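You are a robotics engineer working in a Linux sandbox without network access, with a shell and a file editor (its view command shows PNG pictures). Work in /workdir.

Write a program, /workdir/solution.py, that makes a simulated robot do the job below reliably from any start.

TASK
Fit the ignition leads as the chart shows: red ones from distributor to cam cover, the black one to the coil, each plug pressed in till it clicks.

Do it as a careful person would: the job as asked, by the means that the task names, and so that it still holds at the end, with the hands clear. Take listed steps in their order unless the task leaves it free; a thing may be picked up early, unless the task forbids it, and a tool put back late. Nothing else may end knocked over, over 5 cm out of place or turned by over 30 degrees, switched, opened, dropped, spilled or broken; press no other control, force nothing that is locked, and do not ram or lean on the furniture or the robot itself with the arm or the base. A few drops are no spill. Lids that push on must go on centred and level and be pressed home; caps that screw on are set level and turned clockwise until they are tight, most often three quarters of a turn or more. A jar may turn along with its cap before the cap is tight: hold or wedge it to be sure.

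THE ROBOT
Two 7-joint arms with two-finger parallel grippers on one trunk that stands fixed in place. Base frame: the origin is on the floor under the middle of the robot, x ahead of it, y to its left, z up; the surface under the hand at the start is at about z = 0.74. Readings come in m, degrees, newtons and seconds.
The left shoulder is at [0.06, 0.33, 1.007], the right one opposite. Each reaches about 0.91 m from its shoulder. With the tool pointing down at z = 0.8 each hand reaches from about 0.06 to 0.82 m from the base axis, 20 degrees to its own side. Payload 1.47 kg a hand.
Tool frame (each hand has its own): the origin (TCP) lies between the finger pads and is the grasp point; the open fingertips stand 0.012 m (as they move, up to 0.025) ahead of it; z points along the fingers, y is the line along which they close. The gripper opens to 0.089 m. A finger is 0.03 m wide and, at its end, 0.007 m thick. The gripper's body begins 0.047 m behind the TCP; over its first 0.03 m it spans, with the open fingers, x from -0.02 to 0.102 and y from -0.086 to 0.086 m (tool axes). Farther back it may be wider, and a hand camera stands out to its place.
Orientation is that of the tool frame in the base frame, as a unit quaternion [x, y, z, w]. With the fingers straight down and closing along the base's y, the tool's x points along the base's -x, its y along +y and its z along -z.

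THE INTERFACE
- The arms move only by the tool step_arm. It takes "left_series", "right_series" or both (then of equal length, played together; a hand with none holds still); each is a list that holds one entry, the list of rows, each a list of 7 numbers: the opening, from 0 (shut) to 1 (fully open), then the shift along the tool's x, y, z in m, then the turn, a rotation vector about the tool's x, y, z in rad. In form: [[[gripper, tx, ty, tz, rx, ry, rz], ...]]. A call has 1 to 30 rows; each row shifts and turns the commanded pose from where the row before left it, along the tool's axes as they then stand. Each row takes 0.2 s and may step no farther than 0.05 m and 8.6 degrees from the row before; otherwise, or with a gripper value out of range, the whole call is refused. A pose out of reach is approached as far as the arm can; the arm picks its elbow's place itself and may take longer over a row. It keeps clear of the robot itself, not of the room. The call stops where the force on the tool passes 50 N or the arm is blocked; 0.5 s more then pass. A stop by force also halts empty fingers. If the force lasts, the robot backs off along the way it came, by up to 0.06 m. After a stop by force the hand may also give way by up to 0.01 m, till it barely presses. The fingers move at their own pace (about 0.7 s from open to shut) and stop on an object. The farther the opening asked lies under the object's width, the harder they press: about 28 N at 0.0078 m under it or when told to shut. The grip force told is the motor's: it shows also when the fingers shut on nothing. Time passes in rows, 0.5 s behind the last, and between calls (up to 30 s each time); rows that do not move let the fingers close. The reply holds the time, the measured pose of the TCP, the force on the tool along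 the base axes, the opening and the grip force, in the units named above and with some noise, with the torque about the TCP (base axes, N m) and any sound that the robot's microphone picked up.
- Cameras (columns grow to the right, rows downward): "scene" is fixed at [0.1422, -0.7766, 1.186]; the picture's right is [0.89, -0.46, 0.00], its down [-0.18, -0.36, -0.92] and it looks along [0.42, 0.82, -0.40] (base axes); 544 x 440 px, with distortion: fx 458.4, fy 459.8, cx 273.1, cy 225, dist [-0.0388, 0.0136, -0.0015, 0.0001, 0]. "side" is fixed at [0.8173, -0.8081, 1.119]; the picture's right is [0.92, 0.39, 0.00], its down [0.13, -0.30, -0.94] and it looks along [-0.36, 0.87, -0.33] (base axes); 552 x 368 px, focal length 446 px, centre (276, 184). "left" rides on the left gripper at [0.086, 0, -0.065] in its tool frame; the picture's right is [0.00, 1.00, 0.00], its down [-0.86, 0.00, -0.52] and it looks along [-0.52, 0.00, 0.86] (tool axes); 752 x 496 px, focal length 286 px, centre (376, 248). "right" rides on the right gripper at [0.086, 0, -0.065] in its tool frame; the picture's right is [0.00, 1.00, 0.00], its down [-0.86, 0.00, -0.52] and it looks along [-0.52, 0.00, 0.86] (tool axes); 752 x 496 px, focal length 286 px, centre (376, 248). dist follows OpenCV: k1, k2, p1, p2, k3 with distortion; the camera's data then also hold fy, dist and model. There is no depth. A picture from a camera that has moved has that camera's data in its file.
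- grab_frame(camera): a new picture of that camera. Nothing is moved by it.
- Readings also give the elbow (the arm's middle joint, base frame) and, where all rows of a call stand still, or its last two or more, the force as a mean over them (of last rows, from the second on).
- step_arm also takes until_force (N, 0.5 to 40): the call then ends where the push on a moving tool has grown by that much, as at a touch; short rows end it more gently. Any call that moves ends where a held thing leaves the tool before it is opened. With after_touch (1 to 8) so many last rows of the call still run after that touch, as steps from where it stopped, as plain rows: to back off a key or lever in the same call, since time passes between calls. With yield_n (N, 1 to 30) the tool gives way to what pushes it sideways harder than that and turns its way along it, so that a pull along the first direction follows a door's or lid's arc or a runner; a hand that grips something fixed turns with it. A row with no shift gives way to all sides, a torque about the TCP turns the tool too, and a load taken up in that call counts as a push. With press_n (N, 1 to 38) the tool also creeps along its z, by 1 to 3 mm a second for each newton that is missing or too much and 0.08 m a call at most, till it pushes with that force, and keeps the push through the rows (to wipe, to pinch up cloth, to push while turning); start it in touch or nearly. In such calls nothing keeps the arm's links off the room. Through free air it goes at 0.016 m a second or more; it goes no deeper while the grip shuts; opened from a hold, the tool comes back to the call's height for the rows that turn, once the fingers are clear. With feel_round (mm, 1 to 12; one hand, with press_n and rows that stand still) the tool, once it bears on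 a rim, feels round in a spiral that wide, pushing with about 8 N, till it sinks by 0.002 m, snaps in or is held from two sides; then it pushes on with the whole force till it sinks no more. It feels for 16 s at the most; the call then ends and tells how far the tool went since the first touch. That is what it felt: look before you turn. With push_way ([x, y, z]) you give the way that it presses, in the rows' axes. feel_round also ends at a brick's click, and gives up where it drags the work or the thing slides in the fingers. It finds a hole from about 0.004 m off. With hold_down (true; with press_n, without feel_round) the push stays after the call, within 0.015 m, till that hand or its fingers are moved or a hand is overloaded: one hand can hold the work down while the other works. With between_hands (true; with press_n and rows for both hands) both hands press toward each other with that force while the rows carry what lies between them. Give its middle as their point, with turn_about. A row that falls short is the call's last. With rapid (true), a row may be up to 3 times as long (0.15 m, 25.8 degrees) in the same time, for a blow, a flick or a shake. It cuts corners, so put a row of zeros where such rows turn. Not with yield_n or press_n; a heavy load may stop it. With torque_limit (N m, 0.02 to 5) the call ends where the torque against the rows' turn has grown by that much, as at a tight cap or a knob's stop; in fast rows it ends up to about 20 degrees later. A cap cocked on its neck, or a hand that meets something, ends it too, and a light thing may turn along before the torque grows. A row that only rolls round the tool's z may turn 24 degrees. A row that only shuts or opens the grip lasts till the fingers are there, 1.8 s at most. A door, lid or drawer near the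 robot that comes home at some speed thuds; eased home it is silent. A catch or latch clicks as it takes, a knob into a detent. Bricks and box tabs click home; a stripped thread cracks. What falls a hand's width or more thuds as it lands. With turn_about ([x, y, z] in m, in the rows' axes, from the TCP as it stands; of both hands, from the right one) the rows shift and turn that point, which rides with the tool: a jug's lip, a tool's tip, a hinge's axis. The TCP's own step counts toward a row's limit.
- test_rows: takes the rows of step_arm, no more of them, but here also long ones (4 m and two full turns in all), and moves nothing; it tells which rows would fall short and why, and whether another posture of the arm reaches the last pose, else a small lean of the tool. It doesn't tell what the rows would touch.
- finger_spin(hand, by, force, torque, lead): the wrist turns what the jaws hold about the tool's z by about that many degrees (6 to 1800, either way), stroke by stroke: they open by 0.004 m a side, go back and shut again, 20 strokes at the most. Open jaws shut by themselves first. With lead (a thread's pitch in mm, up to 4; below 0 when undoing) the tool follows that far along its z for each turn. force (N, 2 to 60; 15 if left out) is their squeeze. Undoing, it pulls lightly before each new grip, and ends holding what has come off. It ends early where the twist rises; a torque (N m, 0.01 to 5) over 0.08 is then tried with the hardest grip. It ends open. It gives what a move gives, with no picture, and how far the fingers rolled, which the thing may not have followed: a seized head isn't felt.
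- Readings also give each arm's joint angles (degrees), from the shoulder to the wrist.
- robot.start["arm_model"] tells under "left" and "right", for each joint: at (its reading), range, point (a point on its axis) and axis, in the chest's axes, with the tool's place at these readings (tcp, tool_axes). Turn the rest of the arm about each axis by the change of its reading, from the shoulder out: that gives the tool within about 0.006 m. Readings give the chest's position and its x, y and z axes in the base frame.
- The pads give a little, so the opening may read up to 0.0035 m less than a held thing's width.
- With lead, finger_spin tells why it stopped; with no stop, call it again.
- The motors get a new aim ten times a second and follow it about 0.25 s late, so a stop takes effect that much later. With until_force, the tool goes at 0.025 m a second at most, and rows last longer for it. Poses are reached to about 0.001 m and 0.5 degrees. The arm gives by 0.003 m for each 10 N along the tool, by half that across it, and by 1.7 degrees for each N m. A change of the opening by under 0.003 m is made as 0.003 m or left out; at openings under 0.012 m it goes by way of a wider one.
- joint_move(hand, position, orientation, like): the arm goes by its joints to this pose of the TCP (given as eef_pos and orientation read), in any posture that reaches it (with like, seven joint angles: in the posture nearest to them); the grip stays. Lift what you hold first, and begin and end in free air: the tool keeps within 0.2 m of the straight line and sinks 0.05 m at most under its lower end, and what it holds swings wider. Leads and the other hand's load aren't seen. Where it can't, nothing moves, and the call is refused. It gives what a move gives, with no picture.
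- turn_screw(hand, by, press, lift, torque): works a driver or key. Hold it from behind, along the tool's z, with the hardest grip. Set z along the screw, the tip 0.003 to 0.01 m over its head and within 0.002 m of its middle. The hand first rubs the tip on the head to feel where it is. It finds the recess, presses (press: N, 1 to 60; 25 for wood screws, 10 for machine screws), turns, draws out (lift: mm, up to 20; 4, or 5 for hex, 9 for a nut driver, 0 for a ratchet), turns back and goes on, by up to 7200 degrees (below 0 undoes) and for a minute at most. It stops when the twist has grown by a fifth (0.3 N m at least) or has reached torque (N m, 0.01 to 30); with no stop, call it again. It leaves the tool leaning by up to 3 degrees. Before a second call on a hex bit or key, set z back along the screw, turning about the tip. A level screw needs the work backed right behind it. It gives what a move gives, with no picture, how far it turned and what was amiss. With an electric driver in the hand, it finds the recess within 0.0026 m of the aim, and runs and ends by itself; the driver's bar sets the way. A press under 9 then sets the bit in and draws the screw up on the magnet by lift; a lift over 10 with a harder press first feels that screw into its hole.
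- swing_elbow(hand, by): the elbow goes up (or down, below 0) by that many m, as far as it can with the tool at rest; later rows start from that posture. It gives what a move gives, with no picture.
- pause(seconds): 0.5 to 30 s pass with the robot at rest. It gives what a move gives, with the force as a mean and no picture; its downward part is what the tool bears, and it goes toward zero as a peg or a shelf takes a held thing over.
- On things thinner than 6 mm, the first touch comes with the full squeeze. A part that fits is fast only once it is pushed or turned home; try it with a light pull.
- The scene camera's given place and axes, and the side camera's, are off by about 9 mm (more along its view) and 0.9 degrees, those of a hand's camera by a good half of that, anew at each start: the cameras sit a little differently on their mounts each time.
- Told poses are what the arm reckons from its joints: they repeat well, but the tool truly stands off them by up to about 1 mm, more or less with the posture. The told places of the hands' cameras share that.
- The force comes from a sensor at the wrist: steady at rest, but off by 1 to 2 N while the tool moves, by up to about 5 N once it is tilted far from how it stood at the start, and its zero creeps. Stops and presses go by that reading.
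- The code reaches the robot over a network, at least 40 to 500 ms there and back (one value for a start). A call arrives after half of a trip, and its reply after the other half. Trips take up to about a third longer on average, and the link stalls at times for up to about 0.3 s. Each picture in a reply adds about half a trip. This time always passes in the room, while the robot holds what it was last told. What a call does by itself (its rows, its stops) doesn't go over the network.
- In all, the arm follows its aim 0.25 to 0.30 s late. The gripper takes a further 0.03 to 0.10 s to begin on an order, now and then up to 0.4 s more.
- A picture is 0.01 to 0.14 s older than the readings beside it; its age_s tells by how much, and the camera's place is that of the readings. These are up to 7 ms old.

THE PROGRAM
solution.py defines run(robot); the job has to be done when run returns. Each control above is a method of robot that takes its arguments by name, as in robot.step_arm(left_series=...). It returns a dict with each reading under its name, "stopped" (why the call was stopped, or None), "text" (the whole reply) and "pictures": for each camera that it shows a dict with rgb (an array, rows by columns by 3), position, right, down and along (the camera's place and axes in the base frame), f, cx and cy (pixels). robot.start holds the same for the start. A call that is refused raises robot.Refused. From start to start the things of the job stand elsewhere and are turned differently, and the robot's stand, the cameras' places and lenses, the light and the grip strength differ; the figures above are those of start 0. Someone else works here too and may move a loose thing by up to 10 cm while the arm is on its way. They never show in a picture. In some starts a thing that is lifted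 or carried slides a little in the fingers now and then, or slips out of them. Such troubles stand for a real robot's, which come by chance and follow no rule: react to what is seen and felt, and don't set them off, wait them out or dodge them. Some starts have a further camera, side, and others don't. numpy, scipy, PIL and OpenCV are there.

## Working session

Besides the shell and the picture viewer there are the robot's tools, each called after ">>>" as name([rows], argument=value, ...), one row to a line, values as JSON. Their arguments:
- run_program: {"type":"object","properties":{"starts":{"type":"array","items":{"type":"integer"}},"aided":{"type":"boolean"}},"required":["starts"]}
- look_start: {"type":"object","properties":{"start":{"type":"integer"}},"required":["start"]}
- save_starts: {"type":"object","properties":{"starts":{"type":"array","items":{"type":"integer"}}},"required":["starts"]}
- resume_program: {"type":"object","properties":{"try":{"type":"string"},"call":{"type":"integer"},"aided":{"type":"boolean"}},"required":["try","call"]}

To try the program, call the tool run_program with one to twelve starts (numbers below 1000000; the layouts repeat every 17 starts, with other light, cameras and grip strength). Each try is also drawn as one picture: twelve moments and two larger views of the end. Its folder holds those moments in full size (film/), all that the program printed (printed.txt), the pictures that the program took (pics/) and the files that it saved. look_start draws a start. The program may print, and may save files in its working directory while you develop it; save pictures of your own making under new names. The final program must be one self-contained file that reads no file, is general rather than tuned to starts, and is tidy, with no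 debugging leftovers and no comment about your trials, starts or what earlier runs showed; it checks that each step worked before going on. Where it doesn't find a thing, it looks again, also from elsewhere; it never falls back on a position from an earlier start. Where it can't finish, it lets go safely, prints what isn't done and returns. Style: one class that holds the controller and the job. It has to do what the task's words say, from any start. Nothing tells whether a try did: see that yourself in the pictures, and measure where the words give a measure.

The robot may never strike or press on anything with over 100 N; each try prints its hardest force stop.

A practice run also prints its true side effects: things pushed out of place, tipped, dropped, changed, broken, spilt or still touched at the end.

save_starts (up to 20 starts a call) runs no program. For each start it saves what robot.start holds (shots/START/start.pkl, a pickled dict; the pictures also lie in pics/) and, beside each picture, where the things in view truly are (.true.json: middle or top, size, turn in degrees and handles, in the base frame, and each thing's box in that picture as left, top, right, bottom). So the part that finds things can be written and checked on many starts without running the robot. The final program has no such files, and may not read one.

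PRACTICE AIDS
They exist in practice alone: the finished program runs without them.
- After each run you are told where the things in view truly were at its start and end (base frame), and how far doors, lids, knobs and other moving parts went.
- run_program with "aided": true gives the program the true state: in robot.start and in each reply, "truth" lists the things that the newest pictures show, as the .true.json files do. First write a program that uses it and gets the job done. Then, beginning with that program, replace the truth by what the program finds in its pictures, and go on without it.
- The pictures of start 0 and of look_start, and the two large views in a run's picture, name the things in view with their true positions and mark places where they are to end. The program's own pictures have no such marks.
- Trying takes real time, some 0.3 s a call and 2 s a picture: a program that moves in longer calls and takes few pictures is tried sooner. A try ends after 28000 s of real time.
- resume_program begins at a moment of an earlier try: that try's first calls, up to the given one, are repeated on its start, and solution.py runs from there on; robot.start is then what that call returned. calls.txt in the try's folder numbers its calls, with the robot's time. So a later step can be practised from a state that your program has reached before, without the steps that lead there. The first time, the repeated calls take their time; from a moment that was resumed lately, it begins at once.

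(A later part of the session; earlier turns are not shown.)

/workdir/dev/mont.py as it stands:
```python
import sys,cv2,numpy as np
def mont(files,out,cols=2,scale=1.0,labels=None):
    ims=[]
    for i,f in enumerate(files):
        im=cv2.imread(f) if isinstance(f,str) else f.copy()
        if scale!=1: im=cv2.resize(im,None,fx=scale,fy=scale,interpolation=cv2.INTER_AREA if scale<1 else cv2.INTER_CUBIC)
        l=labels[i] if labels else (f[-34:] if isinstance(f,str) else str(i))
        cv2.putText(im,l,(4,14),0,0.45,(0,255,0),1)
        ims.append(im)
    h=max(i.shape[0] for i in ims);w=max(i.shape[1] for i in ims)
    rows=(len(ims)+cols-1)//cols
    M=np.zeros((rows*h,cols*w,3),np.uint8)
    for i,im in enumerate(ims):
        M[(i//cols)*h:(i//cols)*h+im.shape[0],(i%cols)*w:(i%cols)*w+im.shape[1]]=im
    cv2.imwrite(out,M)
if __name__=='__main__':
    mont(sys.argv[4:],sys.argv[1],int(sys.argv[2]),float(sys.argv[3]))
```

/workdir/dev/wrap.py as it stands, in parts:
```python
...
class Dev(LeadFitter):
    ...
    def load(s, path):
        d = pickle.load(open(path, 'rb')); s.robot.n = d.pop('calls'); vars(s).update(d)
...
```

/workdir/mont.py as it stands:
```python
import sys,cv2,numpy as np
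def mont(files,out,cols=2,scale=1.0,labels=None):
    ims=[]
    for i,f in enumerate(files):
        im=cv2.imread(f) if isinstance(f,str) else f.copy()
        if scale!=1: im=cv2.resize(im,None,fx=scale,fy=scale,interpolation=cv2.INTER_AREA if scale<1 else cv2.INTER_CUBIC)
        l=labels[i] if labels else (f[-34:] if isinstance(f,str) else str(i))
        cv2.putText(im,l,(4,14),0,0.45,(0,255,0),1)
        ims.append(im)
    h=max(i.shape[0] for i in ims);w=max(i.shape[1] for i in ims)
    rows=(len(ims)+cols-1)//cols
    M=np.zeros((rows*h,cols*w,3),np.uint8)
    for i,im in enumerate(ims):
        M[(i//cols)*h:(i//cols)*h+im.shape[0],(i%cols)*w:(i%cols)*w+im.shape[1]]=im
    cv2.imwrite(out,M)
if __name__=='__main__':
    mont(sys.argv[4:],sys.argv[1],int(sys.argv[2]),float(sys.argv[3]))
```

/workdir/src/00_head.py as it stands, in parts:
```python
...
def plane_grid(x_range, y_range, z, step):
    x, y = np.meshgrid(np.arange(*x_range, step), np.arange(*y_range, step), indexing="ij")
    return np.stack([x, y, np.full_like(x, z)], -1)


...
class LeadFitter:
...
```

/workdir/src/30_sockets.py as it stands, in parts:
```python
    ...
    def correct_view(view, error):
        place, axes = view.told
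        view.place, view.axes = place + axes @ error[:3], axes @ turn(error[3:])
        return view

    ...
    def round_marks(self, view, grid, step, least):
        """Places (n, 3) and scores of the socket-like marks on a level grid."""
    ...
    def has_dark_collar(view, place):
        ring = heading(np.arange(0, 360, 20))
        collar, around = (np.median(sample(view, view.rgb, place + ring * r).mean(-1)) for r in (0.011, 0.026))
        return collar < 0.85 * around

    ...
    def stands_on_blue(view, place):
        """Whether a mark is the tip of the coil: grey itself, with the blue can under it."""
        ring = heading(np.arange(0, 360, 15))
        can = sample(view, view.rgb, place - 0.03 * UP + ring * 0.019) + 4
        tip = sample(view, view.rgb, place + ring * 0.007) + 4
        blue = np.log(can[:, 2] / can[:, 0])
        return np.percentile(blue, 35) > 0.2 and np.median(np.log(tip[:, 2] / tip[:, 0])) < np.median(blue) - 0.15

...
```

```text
truly, at the end (base frame, m): red ignition lead middle [0.54, -0.087, 0.746]; red plug middle [0.561, 0.213, 0.748], turned -177.0 degrees; red plug middle [0.486, -0.384, 0.748], turned -14.0 degrees; red ignition lead middle [0.555, 0.016, 0.749]; red plug middle [0.549, 0.317, 0.748], turned -6.0 degrees; red plug middle [0.546, -0.285, 0.748], turned -6.0 degrees; red ignition lead middle [0.571, 0.134, 0.751]; red plug middle [0.591, 0.435, 0.748], turned -5.0 degrees; red plug middle [0.585, -0.166, 0.749], turned -166.0 degrees; red ignition lead middle [0.783, -0.042, 0.745]; red plug middle [0.814, 0.259, 0.748], turned -7.0 degrees; red plug middle [0.753, -0.344, 0.748], turned 175.0 degrees; black ignition lead middle [0.722, -0.09, 0.744]; black plug middle [0.753, 0.08, 0.748], turned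 180.0 degrees; black plug middle [0.691, -0.261, 0.748], turned -165.0 degrees
 [ 23.  -2.   1. 120.   1.  62. -67.] [ 0.4 -0.3 -0.8]
[7 t=14] travel left [0.4811 0.1908 0.9636] True [ 15.  -5.   3. 123.  -0.  62.  99.] [-0.4 -0.   0.1]
[9 t=16] travel left [0.5044 0.1661 0.9161] True [ 15.  18.   3. 101.   5.  79.  16.] [ 0.5 -0.2 -0.5]
[11 t=18] travel left [0.4645 0.1661 0.962 ] True [ 25. -16.  -0. 140. -11.  41.  32.] [-0.3 -0.  -0.7]
[12 t=18] calib left 5 [  3.6414  -1.2654  -0.3929  -4.2705   1.0697 -10.8081] {'C': 1, 'coil': 0, 'S1': 5, 'S2': 5, 'S3': 5, 'S4': 5, 'T1': 0, 'T3': 0, 'T4': 3, 'T2': 2} rms 0.04 max 0.12 cpu 3.0
[13 t=21] travel left [0.5758 0.3    0.96  ] True [  4.  -7.  -1. 138.  -5.  17.   8.] [0.3 0.1 0. ]
[15 t=23] travel right [ 0.476  -0.1224  0.9636] True [ 24.  -1.   2. 118.   1.  62. -64.] [ 0.3  0.7 -0.1]
[17 t=27] travel right [ 0.4804 -0.1721  0.9636] True [ 18.  -3.   3. 121.  -1.  62. 101.] [ 0.2  0.  -0.3]
[19 t=30] travel right [ 0.5037 -0.1475  0.9161] True [ 18.  19.   2. 100.   6.  80.  18.] [0.5 0.2 0.7]
[21 t=31] travel right [ 0.4637 -0.1475  0.962 ] True [ 28. -15.  -1. 138. -12.  42.  35.] [ 0.2 -0.5 -0. ]
[22 t=31] calib right 5 [ -0.1821  -6.4553 -10.9935  -1.8489   6.8652  10.8308] {'C': 5, 'coil': 5, 'S1': 0, 'S2': 0, 'S3': 1, 'S4': 2, 'T1': 5, 'T3': 5, 'T4': 5, 'T2': 5} rms 0.04 max 0.09 cpu 1.9
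[23 t=36] travel right [ 0.5693 -0.45    0.96  ] True [-12.  -5.  -1. 136.  20.  20. -31.] [0.3 0.6 0.3]
left {'C': array([-0.7, -0.2,  0. ]), 'coil': array([   8.4, -140.5,    0. ]), 'S1': array([  8.4, 394.4,   0.1]), 'S2': array([  8.2, 314.4,   0. ]), 'S3': array([  7.9, 234.5,   0. ]), 'S4': array([  7.7, 154.5,  -0. ]), 'T1': array([-22.6,  21.6,   0. ]), 'T3': array([21.3, 21.5,  0. ]), 'T4': array([ 28.3, -24.4,   0. ]), 'T2': array([-14.6, -24.6,   0. ])}
right {'C': array([0., 0., 0.]), 'coil': array([   0.1, -139.7,    0. ]), 'S1': array([  8.4, 394.4,   0. ]), 'S2': array([  8.2, 314.4,   0. ]), 'S3': array([  7.8, 234.8,   0. ]), 'S4': array([  7.8, 154.7,  -0. ]), 'T1': array([-21.9,  21.9,   0.1]), 'T3': array([21.8, 21.9,  0. ]), 'T4': array([ 21.9, -21.9,  -0. ]), 'T2': array([-21.9, -21.9,   0. ])}
C [ 0.4695 -0.1045  0.84  ]
[24 t=36] CHECKPOINT survey calls 24
[25 t=39] travel right [ 0.5693 -0.22    0.96  ] True [ 11.  -6.   2. 136. -20.  20.  30.] [0.1 0.1 0.4]
[27 t=41] travel right [ 0.5693 -0.45    0.96  ] True [-11.  -5.  -3. 136.  21.  20. -32.] [ 0.5 -0.6 -0.1]
[29 t=42] travel left [0.5693 0.2    0.96  ] True [  6.  -4.  10. 135. -21.  20.  33.] [ 0.3  0.1 -0.3]

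start 8: the program ran to its end; ended at 41 s after 28 calls; force stops 0; side effects: none; picture: runs/010_start8/film.png
truly, at the start (base frame, m): red ignition lead middle [0.432, -0.013, 0.744]; red plug middle [0.447, 0.289, 0.748], turned -7.0 degrees; red plug middle [0.416, -0.316, 0.748], turned -6.0 degrees; red ignition lead middle [0.472, 0.102, 0.744]; red plug middle [0.48, 0.405, 0.748], turned -8.0 degrees; red plug middle [0.462, -0.201, 0.748], turned -5.0 degrees; red ignition lead middle [0.507, -0.01, 0.744]; red plug middle [0.488, 0.293, 0.748], turned -152.0 degrees; red plug middle [0.524, -0.312, 0.748], turned -4.0 degrees; red ignition lead middle [0.602, -0.046, 0.746]; red plug middle [0.597, 0.255, 0.748], turned -172.0 degrees; red plug middle [0.59, -0.348, 0.748], turned 0.0 degrees; black ignition lead middle [0.591, -0.054, 0.744]; black plug middle [0.545, 0.113, 0.748], turned -135.0 degrees; black plug middle [0.64, -0.22, 0.748], turned -134.0 degrees
truly, at the end (base frame, m): red ignition lead middle [0.432, -0.013, 0.744]; red plug middle [0.447, 0.289, 0.748], turned -7.0 degrees; red plug middle [0.416, -0.316, 0.748], turned -6.0 degrees; red ignition lead middle [0.472, 0.102, 0.744]; red plug middle [0.48, 0.405, 0.748], turned -8.0 degrees; red plug middle [0.462, -0.201, 0.748], turned -5.0 degrees; red ignition lead middle [0.507, -0.01, 0.744]; red plug middle [0.488, 0.293, 0.748], turned -152.0 degrees; red plug middle [0.524, -0.312, 0.748], turned -4.0 degrees; red ignition lead middle [0.602, -0.046, 0.746]; red plug middle [0.597, 0.255, 0.748], turned -172.0 degrees; red plug middle [0.59, -0.348, 0.748], turned 0.0 degrees; black ignition lead middle [0.591, -0.054, 0.744]; black plug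 middle [0.545, 0.113, 0.748], turned -135.0 degrees; black plug middle [0.64, -0.22, 0.748], turned -134.0 degrees
-31. -55.   0. 160.  20.  49. -40.] [-0.2 -0.3  0.4]
[5 t=10] travel left [0.332  0.1424 0.9636] True [ 34. -28.   0. 144.   1.  63. -56.] [-0.  -0.5 -0.1]
[7 t=14] travel left [0.3364 0.1922 0.9636] True [ 28. -32.  -1. 146.  -1.  66. 108.] [0.  0.1 0.1]
[9 t=16] travel left [0.3597 0.1675 0.9161] True [ 25.  -7.  -2. 132.   7.  73.  20.] [ 0.  -0.5 -0.1]
[10 t=16] calib left 4 [  2.9237   0.714  -10.3511  -2.8071   0.3017   2.2598] {'C': 0, 'coil': 0, 'S1': 4, 'S2': 4, 'S3': 4, 'S4': 4, 'T1': 0, 'T3': 1, 'T4': 2, 'T2': 0} rms 0.04 max 0.12 cpu 1.3
[11 t=19] travel left [0.4157 0.3    0.96  ] True [  6. -44.  -0. 167.  -7.  26.  10.] [-0.4 -0.3 -0.5]
[13 t=22] travel right [ 0.316  -0.1178  0.9636] True [ 40. -27.  -0. 144.   1.  63. -51.] [ 0.   0.1 -0.1]
[15 t=26] travel right [ 0.3203 -0.1676  0.9636] True [ 31. -32.   1. 147.  -0.  66. 112.] [ 0.1  0.7 -0.1]
[17 t=28] travel right [ 0.3436 -0.1429  0.9161] True [ 29.  -8.  -1. 133.   9.  72.  24.] [-0.1  0.4  0.3]
[19 t=30] travel right [ 0.3037 -0.1429  0.962 ] True [ 44. -44.   2. 158. -14.  54.  52.] [-0.3  0.2  0.6]
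[20 t=30] calib right 5 [-4.5225  1.8642  7.7095 -0.0023  7.3347  1.7085] {'C': 5, 'coil': 5, 'S1': 0, 'S2': 0, 'S3': 0, 'S4': 3, 'T1': 5, 'T3': 5, 'T4': 5, 'T2': 5} rms 0.04 max 0.11 cpu 1.8
[21 t=35] travel right [ 0.4206 -0.45    0.96  ] True [-21. -36.   0. 161.  24.  27. -40.] [ 0.  -0.2 -0.5]
left {'C': array([-4.9,  2.7, -0.1]), 'coil': array([  -5.6, -140.1,   -0.1]), 'S1': array([  6.9, 395.6,  -0.1]), 'S2': array([  6.9, 315.7,  -0.1]), 'S3': array([  6.9, 235.9,  -0.1]), 'S4': array([  6.8, 156.1,  -0.1]), 'T1': array([-23.1,  22.8,  -0.1]), 'T3': array([20.8, 22.7, -0.1]), 'T4': array([ 17.4, -19.7,  -0.1]), 'T2': array([-27.2, -19.4,  -0.1])}
right {'C': array([0., 0., 0.]), 'coil': array([  -0.6, -140.3,    0.1]), 'S1': array([  6.9, 395.6,   0. ]), 'S2': array([  6.9, 315.7,   0. ]), 'S3': array([  6.9, 235.9,   0. ]), 'S4': array([  8.7, 155.1,   0. ]), 'T1': array([-21.9,  22.1,   0. ]), 'T3': array([22.1, 21.9,  0. ]), 'T4': array([ 21.9, -22.1,   0. ]), 'T2': array([-22.1, -21.9,   0.1])}
C [ 0.3208 -0.1056  0.8401]
[22 t=35] CHECKPOINT survey calls 22
[23 t=37] travel right [ 0.4206 -0.22    0.96  ] True [ 20. -36.   0. 162. -22.  27.  37.] [-0.2  0.3 -0.3]
[25 t=39] travel right [ 0.4206 -0.45    0.96  ] True [-21. -36.   0. 161.  24.  28. -40.] [-0.6 -0.3  0.2]
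[27 t=41] travel left [0.4206 0.2    0.96  ] True [ 21. -34.   2. 160. -24.  28.  42.] [ 0.5 -0.1 -0.5]

start 9: the program ran to its end; ended at 48 s after 30 calls; force stops 0; side effects: none; picture: runs/010_start9/film.png
truly, at the start (base frame, m): red ignition lead middle [0.558, -0.032, 0.744]; red plug middle [0.545, 0.269, 0.748], turned -168.0 degrees; red plug middle [0.524, -0.332, 0.748], turned 167.0 degrees; red ignition lead middle [0.603, 0.165, 0.744]; red plug middle [0.588, 0.468, 0.748], turned -4.0 degrees; red plug middle [0.615, -0.137, 0.748], turned -1.0 degrees; red ignition lead middle [0.711, -0.021, 0.744]; red plug middle [0.746, 0.279, 0.748], turned -163.0 degrees; red plug middle [0.676, -0.322, 0.748], turned -14.0 degrees; red ignition lead middle [0.667, 0.151, 0.744]; red plug middle [0.662, 0.454, 0.748], turned -169.0 degrees; red plug middle [0.671, -0.152, 0.748], turned -136.0 degrees; black ignition lead middle [0.746, -0.099, 0.744]; black plug middle [0.761, 0.074, 0.748], turned -175.0 degrees; black plug middle [0.733, -0.271, 0.748], turned -159.0 degrees
truly, at the end (base frame, m): red ignition lead middle [0.558, -0.032, 0.744]; red plug middle [0.545, 0.269, 0.748], turned -168.0 degrees; red plug middle [0.524, -0.332, 0.748], turned 167.0 degrees; red ignition lead middle [0.603, 0.165, 0.744]; red plug middle [0.588, 0.468, 0.748], turned -4.0 degrees; red plug middle [0.615, -0.137, 0.748], turned -1.0 degrees; red ignition lead middle [0.711, -0.021, 0.744]; red plug middle [0.746, 0.279, 0.748], turned -163.0 degrees; red plug middle [0.676, -0.322, 0.748], turned -14.0 degrees; red ignition lead middle [0.667, 0.151, 0.744]; red plug middle [0.662, 0.454, 0.748], turned -169.0 degrees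; red plug middle [0.671, -0.152, 0.748], turned -136.0 degrees; black ignition lead middle [0.746, -0.099, 0.744]; black plug middle [0.761, 0.074, 0.748], turned -175.0 degrees; black plug middle [0.733, -0.271, 0.748], turned -159.0 degrees; ignition chart middle [0.912, 0.018, 0.904], turned -94.0 degrees
True [ 18.  -5.   0. 123.   1.  61. -72.] [-0.  -0.2 -0.8]
[7 t=15] travel left [0.484  0.2428 0.9636] True [  7.  -7.   5. 125.  -0.  62.  92.] [0.1 0.6 0.2]
[9 t=18] travel left [0.5073 0.2181 0.9161] True [ 11.  16.   2. 104.   4.  79.  11.] [-0.1 -0.5 -0.6]
[11 t=20] travel left [0.4673 0.2181 0.962 ] True [ 16. -20.   1. 143.  -8.  40.  23.] [-0.3  0.1 -0.1]
[12 t=20] calib left 5 [  1.5107   0.912  -10.7365   6.3326   3.5615   1.2931] {'C': 1, 'coil': 0, 'S1': 5, 'S2': 5, 'S3': 5, 'S4': 5, 'T1': 2, 'T3': 0, 'T4': 1, 'T2': 2} rms 0.03 max 0.08 cpu 2.1
[13 t=23] travel left [0.5726 0.3    0.96  ] True [  4.  -7.  -1. 139.  -6.  18.   8.] [-0.4  0.4 -0.1]
[15 t=26] travel right [ 0.4729 -0.0648  0.9636] True [ 27.   4.   5. 113.   0.  63. -58.] [ 0.1 -1.2 -0.2]
[17 t=31] travel right [ 0.4772 -0.1146  0.9636] True [ 26.   0.   2. 117.  -1.  63. 108.] [-0.6  0.3 -0. ]
[19 t=34] travel right [ 0.5005 -0.0899  0.9161] True [22. 22.  3. 94.  7. 80. 23.] [-0.   0.5 -0. ]
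[21 t=36] travel right [ 0.4605 -0.0899  0.962 ] True [ 29. -10.   5. 133. -13.  43.  43.] [-0.4  0.  -0.4]
[22 t=36] calib right 5 [-3.751  -1.2395 -7.2378 -7.1124 -0.2075  1.8221] {'C': 5, 'coil': 5, 'S1': 0, 'S2': 0, 'S3': 1, 'S4': 3, 'T1': 5, 'T3': 5, 'T4': 5, 'T2': 5} rms 0.04 max 0.16 cpu 1.9
[23 t=40] travel right [ 0.5705 -0.45    0.96  ] True [-12.  -5.  -2. 136.  21.  20. -32.] [-0.4 -0.6 -0.2]
left {'C': array([-0.7,  1.1,  0. ]), 'coil': array([   2.5, -131.7,    0. ]), 'S1': array([  6.3, 395. ,   0. ]), 'S2': array([  6.5, 315.3,   0. ]), 'S3': array([  6.7, 235.6,  -0. ]), 'S4': array([  6.9, 155.8,  -0. ]), 'T1': array([-22.7,  22.8,   0. ]), 'T3': array([21.1, 23. , -0. ]), 'T4': array([ 23.6, -16.2,   0. ]), 'T2': array([-22.5, -20.9,   0. ])}
right {'C': array([0., 0., 0.]), 'coil': array([  -0.6, -139.2,   -0.1]), 'S1': array([  6.3, 395. ,  -0. ]), 'S2': array([  6.5, 315.3,  -0. ]), 'S3': array([  8.9, 235.4,  -0. ]), 'S4': array([  8.6, 154.9,   0. ]), 'T1': array([-21.8,  22. ,   0. ]), 'T3': array([21.9, 21.7,  0. ]), 'T4': array([ 21.7, -21.9,  -0.1]), 'T2': array([-21.9, -21.7,   0. ])}
C [ 0.4708 -0.0552  0.84  ]
[24 t=40] CHECKPOINT survey calls 24
[25 t=43] travel right [ 0.5705 -0.22    0.96  ] True [  7.  -5.   5. 136. -18.  20.  28.] [-0.2  0.6  0.1]
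[27 t=45] travel right [ 0.5705 -0.45    0.96  ] True [ -8.  -5.  -5. 136.  20.  20. -31.] [-0.2  0.   0. ]
[29 t=47] travel left [0.5705 0.2    0.96  ] True [  6.  -4.  10. 135. -21.  20.  33.] [-0.  -0.6 -0.3]

start 10: the program ran to its end; ended at 43 s after 30 calls; force stops 0; side effects: none; picture: runs/010_start10/film.png
truly, at the start (base frame, m): red ignition lead middle [0.398, 0.098, 0.744]; red plug middle [0.404, 0.401, 0.748], turned -5.0 degrees; red plug middle [0.392, -0.205, 0.748], turned -4.0 degrees; red ignition lead middle [0.469, 0.065, 0.744]; red plug middle [0.468, 0.368, 0.748], turned -6.0 degrees; red plug middle [0.469, -0.238, 0.748], turned -3.0 degrees; red ignition lead middle [0.547, 0.038, 0.744]; red plug middle [0.565, 0.34, 0.748], turned -178.0 degrees; red plug middle [0.527, -0.264, 0.748], turned -11.0 degrees; red ignition lead middle [0.611, 0.061, 0.744]; red plug middle [0.606, 0.363, 0.748], turned -1.0 degrees; red plug middle [0.608, -0.242, 0.748], turned -179.0 degrees; black ignition lead middle [0.579, -0.043, 0.744]; black plug middle [0.571, 0.13, 0.748], turned -172.0 degrees; black plug middle [0.571, -0.216, 0.748], turned -23.0 degrees
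truly, at the end (base frame, m): red ignition lead middle [0.398, 0.098, 0.744]; red plug middle [0.404, 0.401, 0.748], turned -5.0 degrees; red plug middle [0.392, -0.205, 0.748], turned -4.0 degrees; red ignition lead middle [0.469, 0.065, 0.744]; red plug middle [0.468, 0.368, 0.748], turned -6.0 degrees; red plug middle [0.469, -0.238, 0.748], turned -3.0 degrees; red ignition lead middle [0.547, 0.038, 0.744]; red plug middle [0.565, 0.34, 0.748], turned -178.0 degrees; red plug middle [0.527, -0.264, 0.748], turned -11.0 degrees; red ignition lead middle [0.611, 0.061, 0.744]; red plug middle [0.606, 0.363, 0.748], turned -1.0 degrees; red plug middle [0.608, -0.242, 0.748], turned -179.0 degrees; black ignition lead middle [0.579, -0.043, 0.744]; black plug middle [0.571, 0.13, 0.748], turned -172.0 degrees; black plug middle [0.571, -0.216, 0.748], turned -23.0 degrees; ignition chart middle [0.773, 0.076, 0.904], turned -100.0 degrees
636] True [ 18. -40.  -0. 152.   1.  68. -72.] [ 0.5 -0.2  0.4]
[7 t=14] travel left [0.3249 0.2928 0.9636] True [ 10. -42.  -1. 153.  -2.  69.  90.] [0.4 0.2 0.4]
[9 t=16] travel left [0.3482 0.2681 0.9161] True [ 10. -15.   0. 139.   3.  74.   8.] [ 0.4  0.1 -0.2]
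[11 t=18] travel left [0.3082 0.2681 0.962 ] True [ 18. -64.   0. 168.  -6.  59.  20.] [-0.1  0.3 -0.3]
[12 t=18] calib left 5 [ 2.8013  2.0933  8.9163 -4.2232 -9.0217  5.7177] {'C': 1, 'coil': 0, 'S1': 5, 'S2': 5, 'S3': 5, 'S4': 5, 'T1': 0, 'T3': 3, 'T4': 3, 'T2': 1} rms 0.04 max 0.14 cpu 1.9
[13 t=21] travel left [0.4225 0.3    0.96  ] True [  5. -41.   0. 165.  -6.  26.  10.] [-0.1 -0.6 -0.6]
[15 t=24] travel right [ 0.3228 -0.026   0.9636] True [ 48. -13.   1. 131.   1.  61. -42.] [0.3 0.6 0.1]
[17 t=28] travel right [ 0.3271 -0.0757  0.9636] True [ 45. -19.  -1. 136.  -1.  63. 124.] [-0.1 -0.6  0.3]
[19 t=31] travel right [ 0.3504 -0.051   0.9161] True [ 40.   2.  -3. 122.  12.  72.  33.] [ 0.2  0.2 -0.2]
[21 t=32] travel right [ 0.3105 -0.051   0.962 ] True [ 53. -26.   2. 146. -18.  51.  65.] [ 0.   0.  -0.3]
[22 t=32] calib right 5 [ 2.7739 -0.6625 -6.5373 -2.5367  6.7767  0.5476] {'C': 5, 'coil': 5, 'S1': 0, 'S2': 0, 'S3': 0, 'S4': 3, 'T1': 5, 'T3': 5, 'T4': 5, 'T2': 5} rms 0.03 max 0.06 cpu 2.6
[23 t=37] travel right [ 0.4195 -0.45    0.96  ] True [-22. -36.   0. 161.  24.  28. -40.] [ 0.3 -0.3  0.3]
left {'C': array([ 0.4, -0.9, -0. ]), 'coil': array([   2.5, -143.9,   -0. ]), 'S1': array([  8.3, 394.9,  -0. ]), 'S2': array([  8.3, 314.8,  -0. ]), 'S3': array([  8.4, 234.7,  -0. ]), 'S4': array([  8.4, 154.6,  -0. ]), 'T1': array([-21.5,  21. ,  -0. ]), 'T3': array([22.4, 21.1, -0. ]), 'T4': array([ 22.4, -22.8,  -0. ]), 'T2': array([-18.7, -27.6,  -0. ])}
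right {'C': array([0., 0., 0.]), 'coil': array([   0. , -140.1,    0. ]), 'S1': array([  8.3, 394.9,   0. ]), 'S2': array([  8.3, 314.8,   0. ]), 'S3': array([  8.4, 234.7,   0. ]), 'S4': array([  8. , 155.1,   0. ]), 'T1': array([-21.9,  21.9,   0. ]), 'T3': array([22. , 22. ,  0.1]), 'T4': array([ 22. , -21.9,   0. ]), 'T2': array([-21.9, -21.9,   0.1])}
C [ 0.3198 -0.0049  0.84  ]
[24 t=37] CHECKPOINT survey calls 24
[25 t=39] travel right [ 0.4195 -0.22    0.96  ] True [ 20. -37.   0. 162. -22.  27.  37.] [0.2 0.2 0.2]
[27 t=42] travel right [ 0.4195 -0.45    0.96  ] True [-21. -36.  -0. 161.  24.  28. -40.] [-0.2 -0.6  0.3]
[29 t=43] travel left [0.4195 0.2    0.96  ] True [ 22. -35.   1. 160. -24.  28.  42.] [-0.3 -0.4 -0.4]

start 13: the program ran to its end; ended at 44 s after 30 calls; force stops 0; side effects: none; picture: runs/010_start13/film.png
truly, at the start (base frame, m): red ignition lead middle [0.481, -0.011, 0.745]; red plug middle [0.464, 0.291, 0.749], turned -89.0 degrees; red plug middle [0.522, -0.311, 0.749], turned -72.0 degrees; red ignition lead middle [0.501, 0.084, 0.744]; red plug middle [0.483, 0.387, 0.748], turned -178.0 degrees; red plug middle [0.518, -0.218, 0.748], turned 3.0 degrees; red ignition lead middle [0.472, 0.189, 0.748]; red plug middle [0.471, 0.489, 0.748], turned -178.0 degrees; red plug middle [0.425, -0.108, 0.748], turned -16.0 degrees; red ignition lead middle [0.625, 0.021, 0.744]; red plug middle [0.582, 0.321, 0.748], turned -172.0 degrees; red plug middle [0.678, -0.277, 0.748], turned 6.0 degrees; black ignition lead middle [0.634, 0.025, 0.748]; black plug middle [0.616, 0.196, 0.748], turned 8.0 degrees; black plug middle [0.633, -0.148, 0.749], turned -177.0 degrees; ignition chart middle [0.736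, 0.194, 0.904], turned -90.0 degrees
truly, at the end (base frame, m): red ignition lead middle [0.481, -0.011, 0.745]; red plug middle [0.464, 0.291, 0.749], turned -89.0 degrees; red plug middle [0.522, -0.311, 0.749], turned -72.0 degrees; red ignition lead middle [0.501, 0.084, 0.744]; red plug middle [0.483, 0.387, 0.748], turned -178.0 degrees; red plug middle [0.518, -0.218, 0.748], turned 3.0 degrees; red ignition lead middle [0.472, 0.189, 0.748]; red plug middle [0.471, 0.489, 0.748], turned -178.0 degrees; red plug middle [0.425, -0.108, 0.748], turned -16.0 degrees; red ignition lead middle [0.625, 0.021, 0.744]; red plug middle [0.582, 0.321, 0.748], turned -172.0 degrees; red plug middle [0.678, -0.277, 0.748], turned 6.0 degrees; black ignition lead middle [0.634, 0.025, 0.748]; black plug middle [0.616, 0.196, 0.748], turned 8.0 degrees; black plug middle [0.633, -0.148, 0.749], turned -177.0 degrees; ignition chart middle [0.736, 0.194, 0.904], turned -90.0 degrees
] True [ 24. -25.  -0. 142.   1.  63. -66.] [ 0.  -0.  -0.1]
[7 t=15] travel left [0.3758 0.238  0.9636] True [ 14. -27.   2. 144.  -0.  64.  96.] [-0.2  0.2 -0.2]
[9 t=17] travel left [0.3991 0.2133 0.9161] True [ 16.  -3.  -0. 127.   5.  74.  14.] [ 0.2  0.1 -0.4]
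[11 t=19] travel left [0.3592 0.2133 0.962 ] True [ 26. -43.  -0. 159. -10.  49.  31.] [-0.5 -0.   0.1]
[12 t=19] calib left 5 [ 6.5905  1.4989  8.6865 -7.7439 -4.7873  6.9409] {'C': 0, 'coil': 0, 'S1': 5, 'S2': 5, 'S3': 5, 'S4': 5, 'T1': 2, 'T3': 2, 'T4': 0, 'T2': 0} rms 0.04 max 0.11 cpu 1.7
[13 t=22] travel left [0.4665 0.3    0.96  ] True [  4. -30.   0. 159.  -6.  20.  10.] [-0.2 -0.1  0.1]
[15 t=24] travel right [ 0.3667 -0.0832  0.9636] True [ 37. -15.   1. 133.   1.  61. -52.] [-0.3  0.4 -0. ]
[17 t=29] travel right [ 0.371  -0.1329  0.9636] True [ 31. -19.   2. 137.  -0.  63. 113.] [ 0.5 -0.1  0.2]
[19 t=32] travel right [ 0.3944 -0.1083  0.9161] True [ 34.   3.  -5. 120.  10.  74.  25.] [ 0.3 -0.2 -0.2]
[21 t=33] travel right [ 0.3544 -0.1083  0.962 ] True [ 41. -29.   1. 149. -15.  47.  51.] [ 0.3 -0.   0.2]
[22 t=33] calib right 5 [ 2.3393 -0.3659 16.0191  2.3155 -1.9922 -3.5072] {'C': 0, 'coil': 5, 'S1': 0, 'S2': 0, 'S3': 0, 'S4': 3, 'T1': 0, 'T3': 0, 'T4': 0, 'T2': 0} rms 0.04 max 0.09 cpu 2.3
[23 t=38] travel right [ 0.4665 -0.45    0.96  ] True [-18. -25.  -0. 154.  24.  23. -38.] [ 0.3 -0.4  0.2]
left {'C': array([-0. , -0. , -0.1]), 'coil': array([  -3.6, -130.6,   -0.1]), 'S1': array([ 11.3, 408.1,  -0.1]), 'S2': array([ 11.6, 328.2,  -0.1]), 'S3': array([ 11.9, 248.2,  -0. ]), 'S4': array([ 12.2, 168.1,  -0. ]), 'T1': array([-17.4,  34.2,  -0.1]), 'T3': array([26.6, 34.4, -0.1]), 'T4': array([ 22.5, -22. ,  -0.1]), 'T2': array([-22.1, -22.8,  -0.1])}
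right {'C': array([0., 0., 0.]), 'coil': array([   3.1, -127.9,    0. ]), 'S1': array([ 11.3, 408.1,  -0. ]), 'S2': array([ 11.6, 328.2,   0. ]), 'S3': array([ 11.9, 248.2,   0. ]), 'S4': array([ 12. , 167.1,  -0. ]), 'T1': array([-22.7,  22.1,   0. ]), 'T3': array([22.1, 22.9,  0. ]), 'T4': array([ 22.5, -22. ,   0. ]), 'T2': array([-22.1, -22.8,   0. ])}
C [ 0.3667 -0.0683  0.8401]
[24 t=38] CHECKPOINT survey calls 24
[25 t=40] travel right [ 0.4665 -0.22    0.96  ] True [ 15. -26.   2. 155. -21.  23.  34.] [0.  0.1 0.5]
[27 t=42] travel right [ 0.4665 -0.45    0.96  ] True [-18. -25.  -0. 154.  24.  23. -38.] [0.6 0.1 0.3]
[29 t=44] travel left [0.4665 0.2    0.96  ] True [ 19. -24.   1. 153. -24.  24.  39.] [ 0.  -0.1 -0.1]

start 14: the program ran to its end; ended at 46 s after 28 calls; force stops 0; side effects: none; picture: runs/010_start14/film.png
truly, at the start (base frame, m): red ignition lead middle [0.457, -0.074, 0.744]; red plug middle [0.421, 0.227, 0.748], turned 5.0 degrees; red plug middle [0.493, -0.374, 0.748], turned -168.0 degrees; red ignition lead middle [0.399, 0.096, 0.744]; red plug middle [0.386, 0.399, 0.748], turned -172.0 degrees; red plug middle [0.403, -0.207, 0.748], turned -178.0 degrees; red ignition lead middle [0.597, -0.066, 0.744]; red plug middle [0.56, 0.232, 0.748], turned 14.0 degrees; red plug middle [0.589, -0.367, 0.748], turned 177.0 degrees; red ignition lead middle [0.558, 0.079, 0.75]; red plug middle [0.509, 0.374, 0.748], turned 178.0 degrees; red plug middle [0.65, -0.209, 0.749], turned -31.0 degrees; black ignition lead middle [0.534, -0.119, 0.749]; black plug middle [0.645, 0.013, 0.749], turned -40.0 degrees; black plug middle [0.409, -0.239, 0.748], turned 132.0 degrees
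truly, at the end (base frame, m): red ignition lead middle [0.457, -0.074, 0.744]; red plug middle [0.421, 0.227, 0.748], turned 5.0 degrees; red plug middle [0.493, -0.374, 0.748], turned -168.0 degrees; red ignition lead middle [0.399, 0.096, 0.744]; red plug middle [0.386, 0.399, 0.748], turned -172.0 degrees; red plug middle [0.403, -0.207, 0.748], turned -178.0 degrees; red ignition lead middle [0.597, -0.066, 0.744]; red plug middle [0.56, 0.232, 0.748], turned 14.0 degrees; red plug middle [0.589, -0.367, 0.748], turned 177.0 degrees; red ignition lead middle [0.558, 0.079, 0.75]; red plug middle [0.509, 0.374, 0.748], turned 178.0 degrees; red plug middle [0.65, -0.209, 0.749], turned -31.0 degrees; black ignition lead middle [0.534, -0.119, 0.749]; black plug middle [0.645, 0.013, 0.749], turned -40.0 degrees; black plug middle [0.409, -0.239, 0.748], turned 132.0 degrees; ignition chart middle [0.741, 0.055, 0.904], turned -96.0 degrees
 ] True [-31. -55.   0. 160.  21.  49. -40.] [-0.5 -0.5  0. ]
[5 t=10] travel left [0.3219 0.1485 0.9636] True [ 34. -30.   0. 146.   1.  64. -56.] [-0.4 -0.  -0.3]
[7 t=14] travel left [0.3263 0.1983 0.9636] True [ 28. -35.  -1. 148.  -1.  66. 108.] [-0.7  0.1  0.4]
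[9 t=18] travel left [0.3496 0.1736 0.9161] True [ 25.  -9.  -1. 134.   7.  73.  20.] [-0.  -0.3  0.1]
[10 t=18] calib left 4 [-0.2792  2.9061  3.8721 -2.4973 -6.2986 -1.9907] {'C': 1, 'coil': 0, 'S1': 4, 'S2': 4, 'S3': 4, 'S4': 4, 'T1': 2, 'T3': 2, 'T4': 1, 'T2': 1} rms 0.03 max 0.06 cpu 1.4
[11 t=21] travel left [0.4137 0.3    0.96  ] True [  6. -44.  -0. 167.  -6.  26.  10.] [-0.3 -0.1 -0.4]
[13 t=24] travel right [ 0.3139 -0.1162  0.9636] True [ 40. -27.   0. 144.   1.  63. -51.] [0.  0.4 0.2]
[15 t=28] travel right [ 0.3182 -0.166   0.9636] True [ 32. -32.   1. 147.  -0.  66. 113.] [-0.2 -0.5 -0.1]
[17 t=31] travel right [ 0.3416 -0.1413  0.9161] True [ 30.  -8.  -2. 133.   9.  72.  24.] [ 0.  -0.   0.4]
[19 t=33] travel right [ 0.3016 -0.1413  0.962 ] True [ 44. -44.   2. 158. -14.  54.  53.] [-0.1  0.3  0.2]
[20 t=33] calib right 5 [-1.2055 -1.8147 -0.2774  0.4919 -6.6364 -8.6635] {'C': 5, 'coil': 5, 'S1': 0, 'S2': 0, 'S3': 1, 'S4': 3, 'T1': 5, 'T3': 5, 'T4': 5, 'T2': 5} rms 0.04 max 0.11 cpu 2.9
[21 t=38] travel right [ 0.4202 -0.45    0.96  ] True [-22. -36.   0. 161.  24.  28. -40.] [-0.3  0.2  0.2]
left {'C': array([-1.6,  2. , -0. ]), 'coil': array([   1.3, -135.1,   -0. ]), 'S1': array([  6.9, 396.1,  -0. ]), 'S2': array([  6.8, 316.3,  -0. ]), 'S3': array([  6.7, 236.4,  -0. ]), 'S4': array([  6.6, 156.6,  -0. ]), 'T1': array([-23.4,  23.8,  -0. ]), 'T3': array([20.4, 23.8, -0. ]), 'T4': array([ 20.3, -19.9,  -0. ]), 'T2': array([-23.4, -19.9,  -0. ])}
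right {'C': array([0., 0., 0.]), 'coil': array([  -0.2, -139.7,    0. ]), 'S1': array([  6.9, 396.1,   0. ]), 'S2': array([  6.8, 316.3,   0. ]), 'S3': array([  8.2, 234.8,   0. ]), 'S4': array([  8.2, 154.8,   0. ]), 'T1': array([-21.9,  22. ,   0. ]), 'T3': array([21.9, 21.9,  0. ]), 'T4': array([ 21.9, -21.9,  -0. ]), 'T2': array([-21.9, -21.8,   0.1])}
C [ 0.3205 -0.1057  0.84  ]
[22 t=38] CHECKPOINT survey calls 22
[23 t=41] travel right [ 0.4202 -0.22    0.96  ] True [ 20. -37.   0. 162. -22.  27.  37.] [ 0.4  0.  -0.2]
[25 t=44] travel right [ 0.4202 -0.45    0.96  ] True [-21. -36.   0. 161.  24.  28. -41.] [-0.   0.1 -0.1]
[27 t=45] travel left [0.4202 0.2    0.96  ] True [ 22. -34.   1. 160. -24.  28.  41.] [0.2 0.  0. ]

start 16: the program ran to its end; ended at 44 s after 30 calls; force stops 0; side effects: none; picture: runs/010_start16/film.png
truly, at the start (base frame, m): red ignition lead middle [0.551, -0.049, 0.746]; red plug middle [0.544, 0.252, 0.748], turned 5.0 degrees; red plug middle [0.546, -0.351, 0.748], turned 175.0 degrees; red ignition lead middle [0.543, 0.025, 0.749]; red plug middle [0.562, 0.327, 0.749], turned -13.0 degrees; red plug middle [0.528, -0.278, 0.748], turned 179.0 degrees; red ignition lead middle [0.619, -0.071, 0.744]; red plug middle [0.599, 0.23, 0.748], turned -169.0 degrees; red plug middle [0.604, -0.373, 0.748], turned 177.0 degrees; red ignition lead middle [0.658, 0.08, 0.744]; red plug middle [0.637, 0.382, 0.748], turned -169.0 degrees; red plug middle [0.674, -0.222, 0.748], turned -174.0 degrees; black ignition lead middle [0.703, -0.151, 0.744]; black plug middle [0.715, 0.022, 0.748], turned -174.0 degrees; black plug middle [0.693, -0.324, 0.748], turned -158.0 degrees
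truly, at the end (base frame, m): red ignition lead middle [0.551, -0.049, 0.746]; red plug middle [0.544, 0.252, 0.748], turned 5.0 degrees; red plug middle [0.546, -0.351, 0.748], turned 175.0 degrees; red ignition lead middle [0.543, 0.025, 0.749]; red plug middle [0.562, 0.327, 0.749], turned -13.0 degrees; red plug middle [0.528, -0.278, 0.748], turned 179.0 degrees; red ignition lead middle [0.619, -0.071, 0.744]; red plug middle [0.599, 0.23, 0.748], turned -169.0 degrees; red plug middle [0.604, -0.373, 0.748], turned 177.0 degrees; red ignition lead middle [0.658, 0.08, 0.744]; red plug middle [0.637, 0.382, 0.748], turned -169.0 degrees; red plug middle [0.674, -0.222, 0.748], turned -174.0 degrees; black ignition lead middle [0.703, -0.151, 0.744]; black plug middle [0.715, 0.022, 0.748], turned -174.0 degrees; black plug middle [0.693, -0.324, 0.748], turned -158.0 degrees; ignition chart middle [0.908, 0.032, 0.904], turned -102.0 degrees
23.  -3.   1. 122.   1.  62. -66.] [ 0.1  0.2 -0.6]
[7 t=14] travel left [0.4746 0.1923 0.9636] True [ 13.  -6.   5. 124.  -0.  62.  98.] [-0.3  0.4  0.6]
[9 t=17] travel left [0.4979 0.1676 0.9161] True [ 15.  16.   3. 103.   5.  79.  16.] [ 0.3 -0.4  0.3]
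[11 t=19] travel left [0.458  0.1676 0.962 ] True [ 25. -18.  -0. 142. -12.  41.  32.] [-0.5 -0.3 -0.6]
[12 t=19] calib left 5 [  4.1985   2.9346  -4.0205 -10.9855   0.2051   0.5967] {'C': 1, 'coil': 0, 'S1': 5, 'S2': 5, 'S3': 5, 'S4': 5, 'T1': 0, 'T3': 3, 'T4': 2, 'T2': 0} rms 0.05 max 0.13 cpu 1.8
[13 t=22] travel left [0.5695 0.3    0.96  ] True [  5.  -8.  -1. 140.  -6.  17.   8.] [0.2 0.1 0. ]
[15 t=25] travel right [ 0.4698 -0.1203  0.9636] True [ 24.  -2.   3. 120.   1.  61. -64.] [ 0.  -1.  -0.2]
[17 t=30] travel right [ 0.4741 -0.1701  0.9636] True [ 16.  -4.   5. 122.  -0.  62. 102.] [-0.   0.2  0.3]
[19 t=32] travel right [ 0.4974 -0.1454  0.9161] True [ 18.  18.   1. 101.   6.  79.  18.] [ 0.7  0.5 -0. ]
[21 t=34] travel right [ 0.4575 -0.1454  0.962 ] True [ 28. -16.   0. 139. -13.  42.  36.] [-1.  -0.   0.2]
[22 t=34] calib right 5 [-0.3057 -0.2248  1.0386 -0.7319  2.2274  0.4999] {'C': 5, 'coil': 5, 'S1': 0, 'S2': 0, 'S3': 0, 'S4': 3, 'T1': 5, 'T3': 5, 'T4': 5, 'T2': 5} rms 0.04 max 0.11 cpu 1.7
[23 t=38] travel right [ 0.5696 -0.45    0.96  ] True [-12.  -5.  -2. 136.  21.  20. -32.] [-0.3 -0.3 -0.3]
left {'C': array([-0.6,  3.1, -0. ]), 'coil': array([  -0.5, -140.4,   -0. ]), 'S1': array([  7.6, 395.1,   0. ]), 'S2': array([  7.5, 315.7,   0. ]), 'S3': array([  7.4, 236.3,   0. ]), 'S4': array([  7.3, 157. ,  -0. ]), 'T1': array([-22.4,  24.8,  -0. ]), 'T3': array([21.1, 24.9, -0. ]), 'T4': array([ 21.9, -22. ,  -0. ]), 'T2': array([-22.2, -22. ,  -0. ])}
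right {'C': array([0., 0., 0.]), 'coil': array([  -0.3, -139.8,   -0. ]), 'S1': array([  7.6, 395.1,   0. ]), 'S2': array([  7.5, 315.7,   0. ]), 'S3': array([  7.4, 236.3,   0. ]), 'S4': array([  8.3, 154.7,   0. ]), 'T1': array([-21.9,  21.9,   0.1]), 'T3': array([21.9, 21.8,  0.1]), 'T4': array([ 21.8, -21.9,  -0. ]), 'T2': array([-21.9, -21.8,   0.1])}
C [ 0.4699 -0.1052  0.84  ]
[24 t=38] CHECKPOINT survey calls 24
[25 t=40] travel right [ 0.5696 -0.22    0.96  ] True [ 10.  -5.   2. 136. -19.  20.  29.] [-0.2 -0.2  0. ]
[27 t=42] travel right [ 0.5696 -0.45    0.96  ] True [-12.  -5.  -2. 136.  20.  21. -32.] [-0.1 -0.4 -0.2]
[29 t=44] travel left [0.5696 0.2    0.96  ] True [  6.  -4.   9. 135. -20.  21.  32.] [-0.  -0.3 -0.1]
```

```bash
cd /workdir; python3 mont.py v/m1.png 2 1 runs/010_start1/view_003.png runs/010_start1/view_004.png runs/010_start13/view_008.png runs/010_start13/view_013.png; ls runs/010_start13
```

```text
calls.txt
ckpt_survey.pkl
film
film.png
pics
printed.txt
solution.py
view_001.pkl
view_001.png
view_002.pkl
view_002.png
view_003.pkl
view_003.png
view_004.pkl
view_004.png
view_005.pkl
view_005.png
view_006.pkl
view_006.png
view_007.pkl
view_007.png
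view_008.pkl
view_008.png
view_009.pkl
view_009.png
view_010.pkl
view_010.png
view_011.pkl
view_011.png
view_012.pkl
view_012.png
view_013.pkl
view_013.png
view_014.pkl
view_014.png
view_015.pkl
view_015.png
```

View /workdir/v/m1.png

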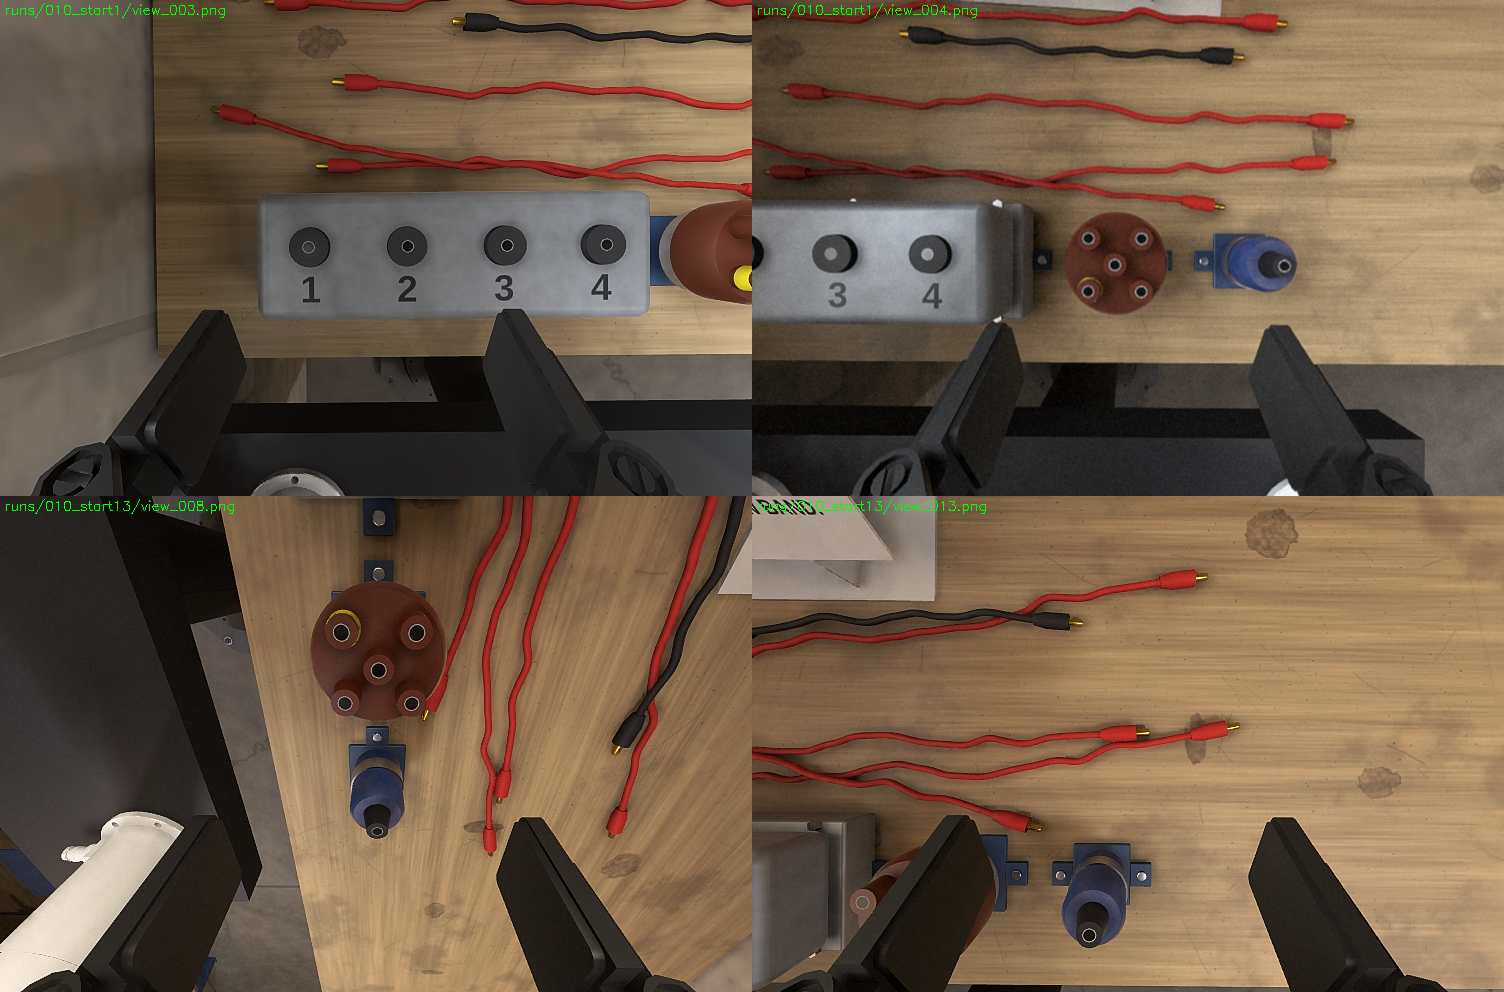

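```bash
cd /workdir; cat > dev/lib.py <<'E'
import glob,pickle,time,json,sys,os
exec(''.join(open(f).read() for f in sorted(glob.glob('/workdir/src/[0-8]*.py'))))
np.set_printoptions(precision=4,suppress=True,linewidth=220)
sys.path.insert(0,'/workdir'); from mont import mont
def fitter(s,run=None,ck='survey'):
    st=pickle.load(open(f'/workdir/shots/{s%17}/start.pkl','rb')); F=LeadFitter(Record(start=st))
    p=f'/workdir/runs/{run}_start{s}/ckpt_{ck}.pkl'
    if run and os.path.exists(p): vars(F).update(pickle.load(open(p,'rb')))
    return F
def view(F,run,s,n):
    v=Record(**pickle.load(open(f'/workdir/runs/{run}_start{s}/view_{n:03d}.pkl','rb'))); v.rgb=v.rgb.astype(np.float32); v.number=n
    return F.correct_view(v,F.camera_error[v.hand])
def views(F,run,s):
    return [view(F,run,s,int(p[-7:-4])) for p in sorted(glob.glob(f'/workdir/runs/{run}_start{s}/view_*.pkl'))]
def bgr(v): return np.ascontiguousarray(v.rgb[...,::-1].astype(np.uint8))
E
cat > dev/t5.py <<'E'
exec(open('dev/lib.py').read())
F=fitter(1); V=views(F,'010',1)
grid = plane_grid((0.18, 0.66), (-0.45, 0.5), 0.84, 0.001)
for v in V[2:4]:
    p,s=F.round_marks(v,grid,0.001,0.6)
    for a,b in zip(p,s): print(v.number,a,round(b,2),F.has_dark_collar(v,a),F.stands_on_blue(v,a))
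E
python3 dev/t5.py
```

```text
3 [0.2296 0.4286 0.84  ] 0.65 False False
3 [0.3811 0.2127 0.84  ] 0.68 True False
3 [0.381  0.2959 0.84  ] 0.79 True False
3 [0.382  0.0462 0.84  ] 0.82 True False
3 [0.3818 0.1293 0.84  ] 0.65 True False
4 [ 0.3191 -0.0104  0.84  ] 0.72 False False
4 [0.3224 0.0105 0.84  ] 0.66 False False
4 [ 0.3426 -0.1306  0.84  ] 0.78 True False
4 [ 0.3429 -0.086   0.84  ] 0.96 False False
4 [ 0.3641 -0.2509  0.84  ] 0.93 True True
4 [ 0.365  -0.1085  0.84  ] 0.84 True False
4 [ 0.3681 -0.183   0.84  ] 0.69 False False
4 [ 0.3692 -0.0476  0.84  ] 0.84 True False
4 [0.3742 0.0483 0.84  ] 0.97 True False
4 [0.3746 0.1291 0.84  ] 0.96 True False
4 [ 0.3871 -0.1309  0.84  ] 0.95 True False
4 [ 0.3874 -0.0863  0.84  ] 0.8 True False
4 [0.4082 0.0111 0.84  ] 0.63 False False
4 [ 0.4168 -0.0103  0.84  ] 0.84 False False
4 [0.4195 0.1103 0.84  ] 0.63 False False
4 [ 0.4708 -0.2951  0.84  ] 0.62 True False
```

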